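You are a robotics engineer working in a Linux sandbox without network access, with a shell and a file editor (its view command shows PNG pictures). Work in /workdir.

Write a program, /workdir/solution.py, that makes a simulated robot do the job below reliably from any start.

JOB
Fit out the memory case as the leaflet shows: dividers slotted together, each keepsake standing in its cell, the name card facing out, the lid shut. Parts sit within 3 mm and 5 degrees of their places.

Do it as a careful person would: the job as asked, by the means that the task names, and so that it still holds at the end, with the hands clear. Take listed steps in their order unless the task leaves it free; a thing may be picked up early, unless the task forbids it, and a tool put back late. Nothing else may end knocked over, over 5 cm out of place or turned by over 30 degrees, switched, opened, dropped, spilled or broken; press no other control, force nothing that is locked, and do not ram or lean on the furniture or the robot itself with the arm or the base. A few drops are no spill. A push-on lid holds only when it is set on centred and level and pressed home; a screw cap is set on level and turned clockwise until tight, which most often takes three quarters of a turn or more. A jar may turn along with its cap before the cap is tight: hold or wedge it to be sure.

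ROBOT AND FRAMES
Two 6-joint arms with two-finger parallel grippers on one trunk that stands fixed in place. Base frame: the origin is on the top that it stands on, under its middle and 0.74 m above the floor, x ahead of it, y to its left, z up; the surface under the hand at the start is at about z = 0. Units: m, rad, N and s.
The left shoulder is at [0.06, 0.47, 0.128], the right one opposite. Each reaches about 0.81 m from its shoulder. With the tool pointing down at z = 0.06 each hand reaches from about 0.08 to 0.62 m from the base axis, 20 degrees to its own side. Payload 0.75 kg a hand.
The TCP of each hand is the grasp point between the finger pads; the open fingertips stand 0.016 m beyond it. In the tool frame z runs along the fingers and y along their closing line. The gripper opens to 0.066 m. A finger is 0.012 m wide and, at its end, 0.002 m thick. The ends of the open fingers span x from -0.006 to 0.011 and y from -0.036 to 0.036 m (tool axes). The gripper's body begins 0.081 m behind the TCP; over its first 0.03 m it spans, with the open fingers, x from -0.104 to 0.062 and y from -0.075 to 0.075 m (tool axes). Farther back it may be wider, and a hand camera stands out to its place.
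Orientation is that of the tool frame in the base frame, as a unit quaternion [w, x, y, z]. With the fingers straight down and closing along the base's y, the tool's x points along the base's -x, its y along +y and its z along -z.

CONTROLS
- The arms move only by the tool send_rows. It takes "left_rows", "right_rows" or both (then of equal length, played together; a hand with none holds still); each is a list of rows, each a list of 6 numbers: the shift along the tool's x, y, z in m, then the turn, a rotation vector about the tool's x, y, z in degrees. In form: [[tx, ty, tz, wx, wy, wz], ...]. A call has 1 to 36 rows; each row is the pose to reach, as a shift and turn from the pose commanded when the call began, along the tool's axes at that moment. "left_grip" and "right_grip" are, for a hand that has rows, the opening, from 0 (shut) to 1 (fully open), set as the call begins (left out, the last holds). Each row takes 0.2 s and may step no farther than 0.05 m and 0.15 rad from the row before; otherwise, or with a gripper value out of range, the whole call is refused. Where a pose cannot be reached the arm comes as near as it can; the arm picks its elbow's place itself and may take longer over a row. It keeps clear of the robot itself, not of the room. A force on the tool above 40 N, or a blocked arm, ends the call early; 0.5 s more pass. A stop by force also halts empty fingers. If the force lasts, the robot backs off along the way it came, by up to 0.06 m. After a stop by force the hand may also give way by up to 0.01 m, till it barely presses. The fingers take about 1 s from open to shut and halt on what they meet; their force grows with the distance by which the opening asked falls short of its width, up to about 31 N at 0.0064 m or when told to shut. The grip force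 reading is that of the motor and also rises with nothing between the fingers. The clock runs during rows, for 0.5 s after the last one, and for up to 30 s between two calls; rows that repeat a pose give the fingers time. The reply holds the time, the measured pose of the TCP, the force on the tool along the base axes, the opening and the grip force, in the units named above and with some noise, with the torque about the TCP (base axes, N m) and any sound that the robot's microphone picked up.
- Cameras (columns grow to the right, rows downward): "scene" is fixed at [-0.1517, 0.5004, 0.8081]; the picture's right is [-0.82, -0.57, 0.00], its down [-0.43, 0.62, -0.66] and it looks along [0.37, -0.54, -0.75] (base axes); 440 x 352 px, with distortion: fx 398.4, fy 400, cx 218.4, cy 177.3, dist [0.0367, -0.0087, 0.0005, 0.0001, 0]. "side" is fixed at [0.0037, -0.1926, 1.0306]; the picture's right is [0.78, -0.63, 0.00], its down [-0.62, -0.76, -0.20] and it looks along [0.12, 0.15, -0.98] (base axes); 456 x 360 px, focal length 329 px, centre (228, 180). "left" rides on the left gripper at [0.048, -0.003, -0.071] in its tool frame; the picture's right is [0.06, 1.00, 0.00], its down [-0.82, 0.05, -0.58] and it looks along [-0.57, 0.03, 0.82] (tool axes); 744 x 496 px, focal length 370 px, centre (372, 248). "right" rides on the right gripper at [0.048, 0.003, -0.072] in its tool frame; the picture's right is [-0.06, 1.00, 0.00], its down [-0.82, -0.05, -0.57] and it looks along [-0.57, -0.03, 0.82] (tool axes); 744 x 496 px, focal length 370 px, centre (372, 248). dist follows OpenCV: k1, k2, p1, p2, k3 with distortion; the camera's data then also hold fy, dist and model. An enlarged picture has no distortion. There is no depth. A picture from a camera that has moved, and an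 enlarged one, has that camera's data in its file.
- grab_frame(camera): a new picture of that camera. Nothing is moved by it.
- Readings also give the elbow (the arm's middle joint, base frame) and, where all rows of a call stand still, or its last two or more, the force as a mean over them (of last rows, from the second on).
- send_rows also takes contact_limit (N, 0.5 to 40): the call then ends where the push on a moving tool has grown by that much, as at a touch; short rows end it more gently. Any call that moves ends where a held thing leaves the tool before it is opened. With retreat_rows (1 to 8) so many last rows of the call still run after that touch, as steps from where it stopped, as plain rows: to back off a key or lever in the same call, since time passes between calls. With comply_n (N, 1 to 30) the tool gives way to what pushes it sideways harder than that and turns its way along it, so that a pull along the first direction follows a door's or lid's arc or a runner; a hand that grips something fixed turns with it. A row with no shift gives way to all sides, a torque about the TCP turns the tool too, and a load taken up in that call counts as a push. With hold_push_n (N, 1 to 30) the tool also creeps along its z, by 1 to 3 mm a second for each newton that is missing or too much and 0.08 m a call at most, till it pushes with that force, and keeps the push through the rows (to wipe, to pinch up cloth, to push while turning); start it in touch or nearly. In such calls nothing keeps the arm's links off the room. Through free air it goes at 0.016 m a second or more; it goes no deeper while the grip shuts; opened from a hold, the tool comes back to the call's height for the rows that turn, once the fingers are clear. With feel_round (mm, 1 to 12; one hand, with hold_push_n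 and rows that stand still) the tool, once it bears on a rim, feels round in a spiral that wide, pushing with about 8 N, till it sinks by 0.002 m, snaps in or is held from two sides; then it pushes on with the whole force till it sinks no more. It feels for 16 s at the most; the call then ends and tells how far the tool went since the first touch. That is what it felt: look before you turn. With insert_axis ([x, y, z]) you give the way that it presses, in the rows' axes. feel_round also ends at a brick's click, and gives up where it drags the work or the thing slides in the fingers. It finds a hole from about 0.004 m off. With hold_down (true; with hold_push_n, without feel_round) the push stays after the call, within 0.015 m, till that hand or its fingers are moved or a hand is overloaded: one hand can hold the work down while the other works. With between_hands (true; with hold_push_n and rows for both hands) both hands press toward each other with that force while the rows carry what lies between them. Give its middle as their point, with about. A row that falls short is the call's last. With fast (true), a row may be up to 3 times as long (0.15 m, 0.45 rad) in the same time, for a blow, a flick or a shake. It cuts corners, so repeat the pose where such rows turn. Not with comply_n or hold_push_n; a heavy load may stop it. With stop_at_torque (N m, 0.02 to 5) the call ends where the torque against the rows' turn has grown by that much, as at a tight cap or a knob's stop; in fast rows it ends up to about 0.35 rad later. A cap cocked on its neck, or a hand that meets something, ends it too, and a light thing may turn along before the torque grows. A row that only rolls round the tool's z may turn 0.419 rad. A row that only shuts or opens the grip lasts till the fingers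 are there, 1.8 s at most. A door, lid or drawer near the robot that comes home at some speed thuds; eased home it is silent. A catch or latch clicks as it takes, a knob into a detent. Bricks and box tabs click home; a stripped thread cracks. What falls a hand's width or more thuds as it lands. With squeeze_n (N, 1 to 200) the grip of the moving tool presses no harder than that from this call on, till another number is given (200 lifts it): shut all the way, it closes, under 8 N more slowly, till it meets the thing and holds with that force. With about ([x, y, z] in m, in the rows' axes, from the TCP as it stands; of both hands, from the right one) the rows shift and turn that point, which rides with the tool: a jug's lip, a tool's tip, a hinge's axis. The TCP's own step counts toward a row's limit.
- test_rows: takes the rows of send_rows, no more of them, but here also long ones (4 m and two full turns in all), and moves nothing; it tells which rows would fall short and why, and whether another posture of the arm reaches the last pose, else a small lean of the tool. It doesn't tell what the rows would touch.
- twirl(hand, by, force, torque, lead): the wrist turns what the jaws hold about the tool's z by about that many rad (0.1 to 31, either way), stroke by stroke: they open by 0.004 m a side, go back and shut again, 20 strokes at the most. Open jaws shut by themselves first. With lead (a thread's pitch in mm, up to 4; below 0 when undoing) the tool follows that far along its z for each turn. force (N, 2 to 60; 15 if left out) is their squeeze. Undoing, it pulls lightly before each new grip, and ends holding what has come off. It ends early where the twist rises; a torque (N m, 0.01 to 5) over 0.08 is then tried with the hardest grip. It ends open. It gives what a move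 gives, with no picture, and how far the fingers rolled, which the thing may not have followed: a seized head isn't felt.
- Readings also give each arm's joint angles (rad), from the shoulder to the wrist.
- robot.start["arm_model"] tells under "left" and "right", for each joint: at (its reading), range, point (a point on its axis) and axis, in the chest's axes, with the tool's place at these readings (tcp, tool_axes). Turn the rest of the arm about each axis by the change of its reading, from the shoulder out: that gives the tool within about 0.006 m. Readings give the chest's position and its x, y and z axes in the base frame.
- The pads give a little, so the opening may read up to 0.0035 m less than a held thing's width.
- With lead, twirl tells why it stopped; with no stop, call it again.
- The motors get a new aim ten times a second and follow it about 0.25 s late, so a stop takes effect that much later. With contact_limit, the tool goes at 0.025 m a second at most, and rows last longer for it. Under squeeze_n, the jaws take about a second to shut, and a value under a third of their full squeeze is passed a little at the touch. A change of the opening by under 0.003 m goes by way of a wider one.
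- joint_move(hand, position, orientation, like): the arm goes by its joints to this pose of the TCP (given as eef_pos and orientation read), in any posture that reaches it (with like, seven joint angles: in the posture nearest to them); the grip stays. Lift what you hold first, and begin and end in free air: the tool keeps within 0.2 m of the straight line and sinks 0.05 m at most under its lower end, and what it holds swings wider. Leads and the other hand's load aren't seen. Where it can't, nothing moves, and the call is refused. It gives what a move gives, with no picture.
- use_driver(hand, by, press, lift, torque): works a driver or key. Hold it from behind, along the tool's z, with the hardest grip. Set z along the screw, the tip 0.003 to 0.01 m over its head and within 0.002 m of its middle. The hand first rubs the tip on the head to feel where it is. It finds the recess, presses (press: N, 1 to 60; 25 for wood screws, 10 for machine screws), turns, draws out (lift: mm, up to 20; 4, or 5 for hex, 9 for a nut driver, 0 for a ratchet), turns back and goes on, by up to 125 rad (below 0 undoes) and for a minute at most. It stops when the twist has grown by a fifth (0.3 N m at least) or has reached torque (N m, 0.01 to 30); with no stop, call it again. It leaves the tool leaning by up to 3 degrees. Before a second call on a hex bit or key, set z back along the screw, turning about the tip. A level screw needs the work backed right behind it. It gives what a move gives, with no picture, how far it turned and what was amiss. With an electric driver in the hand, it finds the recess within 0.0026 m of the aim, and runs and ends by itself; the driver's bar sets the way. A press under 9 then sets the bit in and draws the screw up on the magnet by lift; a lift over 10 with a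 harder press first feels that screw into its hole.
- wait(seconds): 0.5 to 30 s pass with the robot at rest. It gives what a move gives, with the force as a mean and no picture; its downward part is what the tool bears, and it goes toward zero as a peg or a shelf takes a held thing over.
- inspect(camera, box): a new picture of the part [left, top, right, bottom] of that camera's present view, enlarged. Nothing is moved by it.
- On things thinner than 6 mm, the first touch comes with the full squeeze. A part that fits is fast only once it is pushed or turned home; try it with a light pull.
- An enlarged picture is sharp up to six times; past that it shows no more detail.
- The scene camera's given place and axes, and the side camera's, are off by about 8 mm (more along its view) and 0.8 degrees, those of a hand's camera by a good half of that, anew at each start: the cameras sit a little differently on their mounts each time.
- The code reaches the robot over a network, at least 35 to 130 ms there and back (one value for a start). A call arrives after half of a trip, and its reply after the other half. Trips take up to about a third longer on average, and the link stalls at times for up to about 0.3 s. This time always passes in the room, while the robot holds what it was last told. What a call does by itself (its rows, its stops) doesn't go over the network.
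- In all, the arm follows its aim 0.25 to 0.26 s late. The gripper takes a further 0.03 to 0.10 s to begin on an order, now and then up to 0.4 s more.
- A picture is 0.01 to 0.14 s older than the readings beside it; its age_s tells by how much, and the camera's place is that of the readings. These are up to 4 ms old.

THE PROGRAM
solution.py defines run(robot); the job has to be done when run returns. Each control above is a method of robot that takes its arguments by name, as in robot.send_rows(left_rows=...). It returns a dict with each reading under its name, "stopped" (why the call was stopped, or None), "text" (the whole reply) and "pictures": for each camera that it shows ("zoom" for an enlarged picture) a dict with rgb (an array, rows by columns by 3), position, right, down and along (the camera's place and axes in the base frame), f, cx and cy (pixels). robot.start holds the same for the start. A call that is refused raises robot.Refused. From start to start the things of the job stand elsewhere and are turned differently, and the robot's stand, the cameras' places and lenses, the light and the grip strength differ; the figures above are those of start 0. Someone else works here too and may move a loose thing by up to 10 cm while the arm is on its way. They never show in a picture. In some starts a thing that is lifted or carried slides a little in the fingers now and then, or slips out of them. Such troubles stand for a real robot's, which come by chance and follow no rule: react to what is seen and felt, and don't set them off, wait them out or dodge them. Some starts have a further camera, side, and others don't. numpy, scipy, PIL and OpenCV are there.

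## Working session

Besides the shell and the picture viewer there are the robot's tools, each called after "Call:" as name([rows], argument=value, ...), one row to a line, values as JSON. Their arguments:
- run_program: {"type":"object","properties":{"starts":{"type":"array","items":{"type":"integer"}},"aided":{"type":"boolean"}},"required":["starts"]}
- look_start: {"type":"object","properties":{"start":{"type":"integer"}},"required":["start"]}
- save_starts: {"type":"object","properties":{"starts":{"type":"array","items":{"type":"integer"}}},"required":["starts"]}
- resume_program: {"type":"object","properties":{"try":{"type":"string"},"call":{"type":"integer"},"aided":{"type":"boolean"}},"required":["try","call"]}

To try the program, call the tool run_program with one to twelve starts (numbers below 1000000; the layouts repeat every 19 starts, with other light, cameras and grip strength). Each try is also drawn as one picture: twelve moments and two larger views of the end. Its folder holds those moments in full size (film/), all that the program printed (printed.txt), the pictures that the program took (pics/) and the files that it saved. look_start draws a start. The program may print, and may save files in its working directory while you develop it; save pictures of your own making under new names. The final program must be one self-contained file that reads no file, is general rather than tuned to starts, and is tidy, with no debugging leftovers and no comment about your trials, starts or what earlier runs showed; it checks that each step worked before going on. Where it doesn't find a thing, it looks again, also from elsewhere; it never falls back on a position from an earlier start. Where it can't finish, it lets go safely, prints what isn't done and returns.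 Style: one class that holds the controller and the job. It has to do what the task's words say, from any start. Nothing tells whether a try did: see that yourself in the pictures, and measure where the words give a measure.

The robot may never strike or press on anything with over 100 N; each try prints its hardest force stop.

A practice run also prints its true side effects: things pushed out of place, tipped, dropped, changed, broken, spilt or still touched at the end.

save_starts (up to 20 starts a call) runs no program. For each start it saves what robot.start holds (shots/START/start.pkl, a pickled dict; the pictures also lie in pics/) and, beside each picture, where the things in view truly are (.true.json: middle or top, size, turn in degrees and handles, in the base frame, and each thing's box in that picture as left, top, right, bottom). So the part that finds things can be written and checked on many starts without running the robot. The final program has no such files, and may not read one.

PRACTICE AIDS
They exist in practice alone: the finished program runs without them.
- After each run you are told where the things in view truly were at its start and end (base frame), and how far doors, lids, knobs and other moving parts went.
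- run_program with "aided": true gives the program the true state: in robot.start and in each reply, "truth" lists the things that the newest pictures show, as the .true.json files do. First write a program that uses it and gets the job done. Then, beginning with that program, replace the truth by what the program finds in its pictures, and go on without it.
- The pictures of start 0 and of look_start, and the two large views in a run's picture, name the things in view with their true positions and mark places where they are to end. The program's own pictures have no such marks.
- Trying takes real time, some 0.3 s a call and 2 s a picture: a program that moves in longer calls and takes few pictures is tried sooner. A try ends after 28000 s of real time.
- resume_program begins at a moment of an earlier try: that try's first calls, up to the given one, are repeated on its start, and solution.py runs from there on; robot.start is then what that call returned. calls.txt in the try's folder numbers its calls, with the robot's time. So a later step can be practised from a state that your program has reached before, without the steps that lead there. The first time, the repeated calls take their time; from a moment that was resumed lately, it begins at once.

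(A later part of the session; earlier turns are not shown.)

```bash
cd /workdir && cat src/70_lid.py src/80_job.py src/90_tail.py build.py; cat tmp/e9.py tmp/e10.py tmp/e7.py
```

```text
    # ------------------------------------------------------------ lid

    def plan_lid(self, name):
        """Which hand takes the lid's knob, how it holds it, and the lid's pose on the case."""
        lid, case, best = self.bodies[name], self.bodies["case"], NS(cost=np.inf)
        seat = min((SEATS[name] @ at(0, 0, 0, flip) for flip in (0, 180)), key=lambda T: self.swing(LID, case.T @ T, lid.T))
        for pitch, hand, yaw in itertools.product((0, 8, 14, 20, 26), HANDS, range(0, 360, 15)):
            if best.cost < pitch / 10:
                break
            hold = tool((0, 0, 20 * MM), yaw, pitch) @ at(-3.5, 0, -9)
            cost = pitch / 10 + self.strain(hand, [raised(T @ hold, up) for T in (lid.T, case.T @ seat) for up in (0.065, 0)], FULL_OPEN, [name])
            if cost < best.cost:
                best = NS(cost=cost, hand=hand, take=hold, seat=seat)
        if best.cost == np.inf:
            raise Trouble("no hand can take the lid to the case")
        return best

    def measure_lid(self, hand, seat):
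        """Finds the lid with the given hand's camera. Returns how far its corners are from their places, in mm."""
        lid = self.bodies["lid"]
        expected = lid.T
        for slack in (1, 3):
            if self.watch(hand, "lid", spread(1.5 * slack, [1.5 * slack, 1.5 * slack, 0.7 * slack], lid.T), 0.7):
                corners = np.array([[x * 0.084, y * 0.114, 0] for x in SIGNS for y in SIGNS])
                return (apply(inv(self.bodies["case"].T @ seat) @ lid.T, corners) - corners) / MM
            lid.T = expected
        raise Trouble("the lid is not seen over the case")

    def lower_lid(self, hand, seat):
        """Dips one corner of the lid's lip into the case, slides it against both walls there, and levels the lid."""
        lid = self.bodies["lid"]

        def place(height, shift=0, dip=0):
            return (self.bodies["case"].T @ seat @ at(x * shift, y * shift, height)
                    @ turn([-y * dip / 114, x * dip / 84, 0]) @ inv(lid.grasp))
        for x, y in [(1, 1), (-1, -1), (1, -1), (-1, 1)] * 2:
            off = self.measure_lid(OTHER[hand], seat)
            lid.grasp = inv(self.where(hand)) @ lid.T
            if np.abs(off[:, 2]).max() < 1.8 and np.abs(off).max() < 2.6:
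                return
            self.move(hand, place(18, -3, 3), speed=0.006)
            self.settle(hand, place(18, -3, 3), 1 * MM, 3)
            self.move(hand, place(3, -3, 3), speed=0.003, free=False)
            self.move(hand, place(1, 4, 3), place(-2, 3, 1), place(-4), speed=0.002, free=False)
        raise Trouble("the lid does not go in")

    def shut_lid(self, name):
        plan = self.come_over(name, self.plan_lid)
        hand, other, hold, seat = plan.hand, OTHER[plan.hand], plan.take, plan.seat
        self.take(hand, name, hold, 22 * MM)
        goal = self.bodies["case"].T @ seat
        hover = raised(goal @ hold, 0.022)
        avoid = [self.hull(hand, T, self.posture(hand, T), 0.03) for T in (hover, goal @ hold)]
        self.travel(hand, hover, hover[2, 3] + 0.004, speed=0.022)
        self.travel(other, self.vantage(other, apply(goal, LID.rough.points[::40] * [0.75, 0.75, 0] + [0, 0, 0.019]), avoid))
        self.lower_lid(hand, seat)
        self.release(hand, 0.04)
        if np.abs(self.measure_lid(other, seat)).max() > 2.8:
            self.lose(name)
            raise Trouble("the lid does not sit in its place")
        self.bodies[name].seat = seat


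    # ------------------------------------------------------------ the job

    def let_go(self):
        """Sets down what the hands hold and lifts them clear."""
        for hand in sorted(HANDS, key=lambda hand: bool(self.arms[hand].held)):
            arm, T, name = self.arms[hand], self.where(hand), self.arms[hand].held
            if name:
                drop = next((dz for dz in np.arange(0, 0.3, MM) if self.room(self.load_hull(hand, raised(T, -dz)), [name]) < 0), 0)
                self.move(hand, raised(T, -drop - 2 * MM), speed=0.008, free=False)
                self.release(hand, self.now[hand + "_opening"] + 8 * MM)
                self.lose(name)
            elif T[2, 3] < 0.075:
                self.release(hand, self.now[hand + "_opening"] + 8 * MM)
            elif arm.grip < 1:
                self.set_grip(hand, FULL_OPEN, squeeze_n=200)

    def do_step(self, name):
        """Does one step of the leaflet; after a mishap it clears the hands and begins that step anew."""
        step = self.fit_part if name in PARTS else self.stand_keepsake if name in KEEPSAKES else self.shut_lid
        for attempt in range(6):
            try:
                if attempt:
                    self.let_go()
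                return step(name)
            except Trouble as trouble:
                print(f"Mishap: {trouble}.")
        raise Trouble(f"too many mishaps with the {name}")

    def to_do(self):
        return [name for name in STEPS if name not in self.seated()]

    def run(self):
        try:
            self.survey_board()
            self.explore(["lid", *KEEPSAKES], 20)
            while self.to_do():
                self.do_step(self.to_do()[0])
        except (Trouble, self.robot.Refused) as trouble:
            print(f"Stopped: {trouble}. Not done: {', '.join(self.to_do())}.")
        try:
            self.let_go()
            for hand in HANDS:
                self.park(hand)
        except (Trouble, self.robot.Refused) as trouble:
            print(f"The hands are not parked: {trouble}.")


def run(robot):
    MemoryCaseJob(robot).run()
import glob,sys
src=''.join(open(f).read() for f in sorted(glob.glob('/workdir/src/[0-9]*.py')))
open('/workdir/tmp/job.py','w').write(src)
for extra in sys.argv[1:]: src+='\n\n'+open(extra).read()
open('/workdir/solution.py','w').write(src)
# practice of the recovery: opens the fingers on the way. start//1000: 1 keepsakes, 2 flat parts and lid, 3 both
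START=int(os.getcwd().split('start')[-1]); RNG=np.random.default_rng(START); MODE=START//1000
DROPS={}
if MODE in (1,3): DROPS.update({str(n):RNG.uniform(.1,1) for n in RNG.choice(list(KEEPSAKES),5 if MODE==1 else 3,replace=False)})
if MODE in (2,3): DROPS.update({str(n):RNG.uniform(.1,1) for n in [RNG.choice(list(PARTS)[:2]),RNG.choice(list(PARTS)[2:4]),'name card','lid']})
if MODE==4: DROPS.update({str(n):RNG.uniform(.1,.6) for n in ['near long divider','right short divider','name card']})
print('drops',{k:round(v,2) for k,v in DROPS.items()})
TN={**KN,'far long divider':'long divider','near long divider':'long divider','left short divider':'short divider','right short divider':'short divider','name card':'seaside name card','lid':'glazed lid'}
SKIP=set()
def _play(j,hand,aims,**o):
    n=j.arms[hand].held
    if n in DROPS and len(aims)>7 and getattr(j,'travelling',0):
        k=max(int(len(aims)*DROPS.pop(n)),2); MemoryCaseJob.play(j,hand,aims[:k],**o); print('   DROP',n,'from',(apply(inv(j.bodies['board'].T)@j.bodies[n].T,FORMS[n].middle)*1000).round(),'call',j.robot.n)
        j.set_grip(hand,j.now[hand+'_opening']+.009); j.set_grip(hand,0)
        return True
    return MemoryCaseJob.play(j,hand,aims,**o)
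def _travel(j,*a,**k):
    j.travelling=1
    try: return MemoryCaseJob.travel(j,*a,**k)
    finally: j.travelling=0
def tline(j,n):
    ts=[t for t in j.robot.log[-1][3].get('truth',[]) if t['name']==TN[n]]
    if not ts: return ''
    me=apply(inv(j.bodies['board'].T)@(j.bodies[n].T if n in j.bodies else j.fallen.get(n,np.eye(4))),FORMS[n].middle)
    t=min(ts,key=lambda t:np.linalg.norm(np.array(t['centre'])-origin(j)-me))
    return f"me {(me*1000).round()} tilt {tilt_of(j,n)} | true {((np.array(t['centre'])-origin(j))*1000).round()} tilt {t['tilt']} yaw {t['yaw']}"
def _spot2(j,view,names):
    names=list(names); t=time.time(); MemoryCaseJob.spot(j,view,names)
    print(f'   spot v{j.nv} {view.camera}','' if getattr(view,'located',1) else 'UNLOCATED',[(n,n in j.bodies,tline(j,n)) if n in j.fallen else n for n in names if n in j.bodies or n in j.fallen],f'{time.time()-t:.0f}s')
def _sight2(j,hand,name):
    d=MemoryCaseJob.sight(j,hand,name)
    print(f'   sight v{j.nv} moved {d*1000:.1f} off',round(j.off_seat(name)*1000,1),tline(j,name) if name in j.fallen else terr(j,name) or '','' if getattr(j.last,'located',1) else 'UNLOCATED'); return d
def planned(f):
    def g(j,name):
        t=time.time()
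        try: p=f(j,name)
        except Trouble:
            print(f'   no plan {time.time()-t:.0f}s v{j.nv}'); j.noplan=getattr(j,'noplan',0)+1; pickle.dump(j.state(),open(f'noplan{j.nv:03d}.pkl','wb'))
            if j.noplan>1: raise KeyError('no plan')
            raise
        if name in j.fallen: print(f'   plan {time.time()-t:.0f}s',p.hand,'pinch' if getattr(p,'pinch',0) else '','lean',round(np.degrees(np.arccos(-(j.bodies[name].T@p.take)[2,2]))),*(['to',((inv(j.bodies['board'].T)@p.goal)[:3,3]*1000).round(),'tilt',round(np.degrees(np.arccos(min(p.goal[2,2],1))))] if name in KEEPSAKES else []))
        return p
    return g
def _step2(j,name):
    j.noplan=0
    try: _step(j,name)
    except (Trouble,KeyError) as t:
        print('GAVE UP',name,repr(t)); SKIP.add(name); j.let_go()
        if name in PARTS and name!='name card': raise Trouble('no dividers')
Dev.play=_play; Dev.travel=_travel; Dev.spot=_spot2; Dev.sight=_sight2; Dev.do_step=_step2
Dev.plan_keepsake=planned(MemoryCaseJob.plan_keepsake); Dev.plan_part=planned(MemoryCaseJob.plan_part); Dev.plan_lid=planned(MemoryCaseJob.plan_lid)
Dev.to_do=lambda j:[n for n in MemoryCaseJob.to_do(j) if n not in SKIP]
# friction test: drag things with the shut fingertips
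def drag(j,name,shift,press):
    body,form=j.bodies[name],FORMS[name]; P=apply(body.T,form.fine.points); mid=apply(body.T,form.middle)
    top=np.r_[mid[:2],P[np.linalg.norm(P[:,:2]-mid[:2],axis=1)<.004,2].max()]
    opts=[]
    for hand,pitch,yaw in itertools.product(HANDS,(0,10,20),range(0,360,30)):
        T=tool(top,yaw,pitch)@at(-3.5,0,-16); opts.append((pitch/5+j.strain(hand,[T,pose(shift)@T,raised(T,.05)],.001,[name]),len(opts),hand,T))
    c,_,hand,T=min(opts)
    if c==np.inf: print('no way'); return
    def tr(): t=[t for t in j.robot.log[-1][3]['truth'] if t['name']==KN[name]]; return (np.array(t[0]['centre'])*1000,t[0]['tilt']) if t else (np.zeros(3),None)
    j.park(OTHER[hand]); j.travel(hand,raised(T,.04)); m=body.T[:3,3].copy(); j.sight(hand,name); T=pose(j.bodies[name].T[:3,3]-m)@T; a=tr()
    j.set_grip(hand,0,squeeze_n=200); j.move(hand,raised(T,.004),speed=.01); j.settle(hand,raised(T,.004),tries=3)
    j.move(hand,raised(T,-press*MM),speed=.003,free=False); f1=j.now[hand+'_ft_force']; z=mm(delta(j.where(hand),T))[:3]
    j.move(hand,pose(shift)@raised(T,-press*MM),speed=.003,free=False); f2=j.now[hand+'_ft_force']; b=tr(); z2=mm(delta(j.where(hand),T))[:3]
    j.release(hand,0); c=tr()
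    print('DRAG',name,hand,'asked',np.array(shift)*1000,'press',press,'hand',z,z2,'F',f1,f2,'moved',(b[0]-a[0]).round(),b[1],'after',(c[0]-a[0]).round(),c[1])
    j.bodies[name].T=pose((c[0]-a[0])*MM)@j.bodies[name].T
def main(j):
    j.survey_board(); j.explore(['lid',*KEEPSAKES],20); k=int(os.getcwd().split('start')[-1])%2
    for name in (['compass','pebble','film tub','lighthouse','buoy'],['shell','reel','sand jar','larch cone','compass'])[k]:
        try:
            j.do_step(name); j.bodies[name].seat=None
            drag(j,name,[0,.012,0],3); drag(j,name,[.006,-.012,0],6)
        except Trouble as t: print(t); j.let_go()
def terr(j,n):
    "true minus believed position (mm), from the aided truth"
    if n not in j.bodies: return None
    try:
        if n in KN:
            if KN[n] not in j.robot.fresh: return 'unseen'
            return mm(delta(tpose(j,n),j.bodies[n].T))[:3].round(1).tolist(),'tilt',j.robot.truth[KN[n]]['tilt']
        if n=='lid':
            t=j.robot.truth['glazed lid']; p=apply(j.bodies['board'].T,np.array(t['centre'])-origin(j))
            return ((p-apply(j.bodies[n].T,[0,0,.01525]))*1000).round(1).tolist(),'tilt',t['tilt']
    except KeyError: return ''
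def _evidence(j,part,name,T,least):
    t,s,w=(v[0] for v in j.likeness(part,FORMS[name],T[None])); j.fit_note=name,t,t/max(s,1),s/max(w,1); return MemoryCaseJob.evidence(j,part,name,T,least)
def tilt_of(j,n): return round(np.degrees(np.arccos(np.clip(j.bodies[n].T[2,2],-1,1)))) if n in j.bodies else None
def _sight(j,hand,name):
    j.fit_note=None; d=MemoryCaseJob.sight(j,hand,name)
    f=j.fit_note
    print(f'   sight v{j.nv} moved {d*1000:.1f}',np.round(f[1:],2).tolist() if f else getattr(j.last,'support',{}).get(name),'tilt',tilt_of(j,name),'off',round(j.off_seat(name)*1000,1),terr(j,name) or '','' if getattr(j.last,'located',1) else 'UNLOCATED'); return d
def _take_hold(j,hand,name,hold,width):
    off=mm(delta(j.where(hand),j.bodies[name].T@hold))
    try: MemoryCaseJob.take_hold(j,hand,name,hold,width)
    finally: print('   grasp',hand,round(j.now[hand+'_opening']*1000,1),'of',round(width*1000,1),j.now[hand+'_grasp_force'],off,'pitch',round(np.degrees(np.arccos(-hold[2,2]))),'call',j.robot.n)
def _watch(j,hand,name,*a,**k):
    r=MemoryCaseJob.watch(j,hand,name,*a,**k); j.sup=j.last.support[name].round(); 
    if not r: print('      NOT SEEN',j.sup,'located',j.last.located,'v',j.nv)
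    return r
def _measure(j,hand,name):
    g=j.bodies[name].grasp; MemoryCaseJob.measure_part(j,hand,name); print('      change',mm(delta(inv(g)@j.bodies[name].grasp,np.eye(4))).round(1),end='')
def _feet(j,name,seat):
    o=MemoryCaseJob.feet(j,name,seat); print('      ',o.round(1).tolist(),j.sup,'c',j.robot.n,'v',j.nv); return o
def _mlid(j,hand,seat):
    o=MemoryCaseJob.measure_lid(j,hand,seat); print('      ',o.round(1).tolist(),j.sup,'c',j.robot.n,'v',j.nv); return o
def _release(j,hand,width,**k):
    n=j.arms[hand].held
    if n in KEEPSAKES: print('   put',(apply(inv(j.bodies['case'].T@SEATS[n]),j.bodies[n].T[:3,3])*1000).round(1),'tilt',tilt_of(j,n),round(j.now[hand+'_opening']*1000,1),j.now[hand+'_ft_force'],'call',j.robot.n)
    MemoryCaseJob.release(j,hand,width,**k)
Dev.evidence=_evidence; Dev.take_hold=_take_hold; Dev.watch=_watch; Dev.measure_part=_measure; Dev.feet=_feet; Dev.measure_lid=_mlid; Dev.release=_release
def _spot(j,view,names):
    names=list(names); MemoryCaseJob.spot(j,view,names)
    print(f'   spot v{j.nv} {view.camera}','' if getattr(view,'located',1) else 'UNLOCATED',[(n,terr(j,n)) for n in names if n in j.bodies])
def _step(j,name):
    j.stage=name; print(name,'call',j.robot.n,'t',j.now['time']); return MemoryCaseJob.do_step(j,name)
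Dev.sight=_sight; Dev.spot=_spot; Dev.do_step=_step
def main(j): j.run()
```

```bash
cd /workdir && cat tmp/dev.py tmp/aid.py | head -120 && python3 build.py tmp/dev.py tmp/aid.py tmp/e7.py && df -h /workdir | tail -1
```

```text
import pickle, os, time, traceback
np.set_printoptions(precision=2, suppress=True, linewidth=200)
def mm(d): d = np.asarray(d); return np.r_[d[:3] * 1000, d[3:] / DEG].round(2)
def draw(v, label=''):
    im = np.clip(v.rgb[..., ::-1], 0, 255).astype(np.uint8).copy()
    cs, _ = cv2.findContours(v.hidden, cv2.RETR_LIST, cv2.CHAIN_APPROX_NONE); cv2.drawContours(im, cs, -1, (255, 0, 255), 1)
    S = getattr(v, 'samples', None)
    if S is not None:
        for p, t, ok in zip(S.uv, S.tangent, S.found):
            cv2.line(im, tuple((((p - t) + .5) * 16 - 8).astype(int)), tuple((((p + t) + .5) * 16 - 8).astype(int)), (0, 255, 0) if ok else (0, 0, 255), 1, cv2.LINE_AA, 4)
    for P, c in getattr(v, 'marks', []):
        cv2.polylines(im, [(np.asarray(P) * 16).astype(np.int32)], True, c, 1, cv2.LINE_AA, 4)
    im = np.ascontiguousarray(im[::-1, ::-1]) if v.camera in HANDS else im
    cv2.putText(im, label, (4, 14), 0, .5, (0, 255, 255), 1)
    return im
class Counter:
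    def __init__(s, robot): s.r = robot; s.start = robot.start; s.truth = {t["name"]: t for t in robot.start.get("truth", [])}; s.fresh = set(); s.n = 0; s.Refused = robot.Refused; s.log = []
    def __getattr__(s, k):
        def f(**a):
            s.n += 1; r = getattr(s.r, k)(**a)
            if k == 'send_rows' and (r['stopped'] or 'out of reach' in r['text']):
                print(f'   [call {s.n} ended early: {r["stopped"]}', *[l for l in r['text'].split('\n') if 'reach' in l], ']')
            snd = [l for l in r['text'].split('\n') if 'sound' in l.lower() or 'heard' in l.lower()]
            if snd: print(f'   [call {s.n}]', snd)
            if r.get('pictures') and 'truth' in r: s.truth.update({t['name']: t for t in r['truth']}); s.fresh = {t['name'] for t in r['truth']}
            s.log.append((s.n, k, a, {x: y for x, y in r.items() if x != 'pictures'}))
            return r
        return f
class Dev(MemoryCaseJob):
    nv = 0; last = None
    def __init__(s, robot):
        super().__init__(Counter(robot)); s.t0 = time.time(); s.fixlog = []
    def flush(s):
        v = s.last
        if v is None: return
        cv2.imwrite(f'v{v.number:03d}.jpg', draw(v, f'{v.number} {v.camera} call {v.call} {getattr(s, "stage", "")}'), [1, 92])
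        s.last = None
    def hand_view(s, hand, picture):
        s.flush(); v = super().hand_view(hand, picture); s.nv += 1; v.number = s.nv; v.call = s.robot.n; s.last = v
        d = dict(vars(v)); d['rgb'] = cv2.imencode('.png', v.rgb.astype(np.uint8))[1]; d['hidden'] = cv2.imencode('.png', v.hidden)[1]; d['fingers'] = cv2.imencode('.png', v.fingers)[1]
        pickle.dump((d, s.state()), open(f'v{v.number:03d}.pkl', 'wb'))
        return v
    def learn(s, hand, q, error, cov):
        s.fixlog.append((hand, q, error, cov, s.misreading(hand, q, True), s.arms[hand].aim, s.nv, s.arms[hand].held)); super().learn(hand, q, error, cov)
    def state(s):
        d = {k: v for k, v in vars(s).items() if k not in ('robot', 'last', 'fixlog', 'bodies', 'arms', 'now', 't0')}
        d['truth'] = dict(s.robot.truth); d['fresh'] = s.robot.fresh
        d['now'] = {k: v for k, v in s.now.items() if k != 'pictures'}
        d['bodies'] = {n: {k: v for k, v in vars(b).items() if k != 'shape'} for n, b in s.bodies.items()}
        d['arms'] = {h: {k: v for k, v in vars(a).items() if k != 'gain'} for h, a in s.arms.items()}
        return d
    def finish(s):
        s.flush(); pickle.dump((s.fixlog, s.robot.log), open('log.pkl', 'wb'))
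        print('calls', s.robot.n, 'views', s.nv, 'robot time', s.now['time'], 'real', round(time.time() - s.t0))
def run(robot):
    pickle.dump(robot.start, open('start.pkl', 'wb'))
    j = Dev(robot)
    try: main(j)
    except Exception: print(traceback.format_exc())
    j.finish()
def true_pose(t,o,board):
    "pose of a keepsake's base in my world from truth t; o = true board origin"
    p=np.array(t['centre'])-o; h=t['size'][2]
    if t['tilt']:
        out=np.array([MAT_X[0]*MM-p[0],p[0]-MAT_X[1]*MM,MAT_Y[0]*MM-p[1],p[1]-MAT_Y[1]*MM]); d=np.array([[-1,0,0],[1,0,0],[0,-1,0],[0,1,0]])[out.argmax()]
        R=rot(np.cross([0,0,1],d)*t['tilt']*DEG); return board@pose(p-R[:,2]*h/2,R)
    z=min((0,MAT_Z*MM,FLOOR_Z*MM),key=lambda z:abs(z-p[2]+h/2))
    return board@pose([p[0],p[1],z])
KN={'lighthouse':'model lighthouse','sand jar':'little sand jar','shell':'sea urchin shell','compass':'pocket compass','pebble':'beach pebble','buoy':'model buoy','reel':'kite string reel','larch cone':'larch cone','film tub':'green-topped film tub'}
def origin(j):
    L=[t for t in j.robot.start['truth'] if t['name']=='long divider']
    if not L: return np.array([.265,-.015,0])
    return np.array([min(t['centre'][0] for t in L)+.080,L[0]['centre'][1]-.260,0])
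def tpose(j,n): return true_pose(j.robot.truth[KN[n]],origin(j),j.bodies['board'].T)
/dev/vda        252G  6.0G   76G   8% /
```

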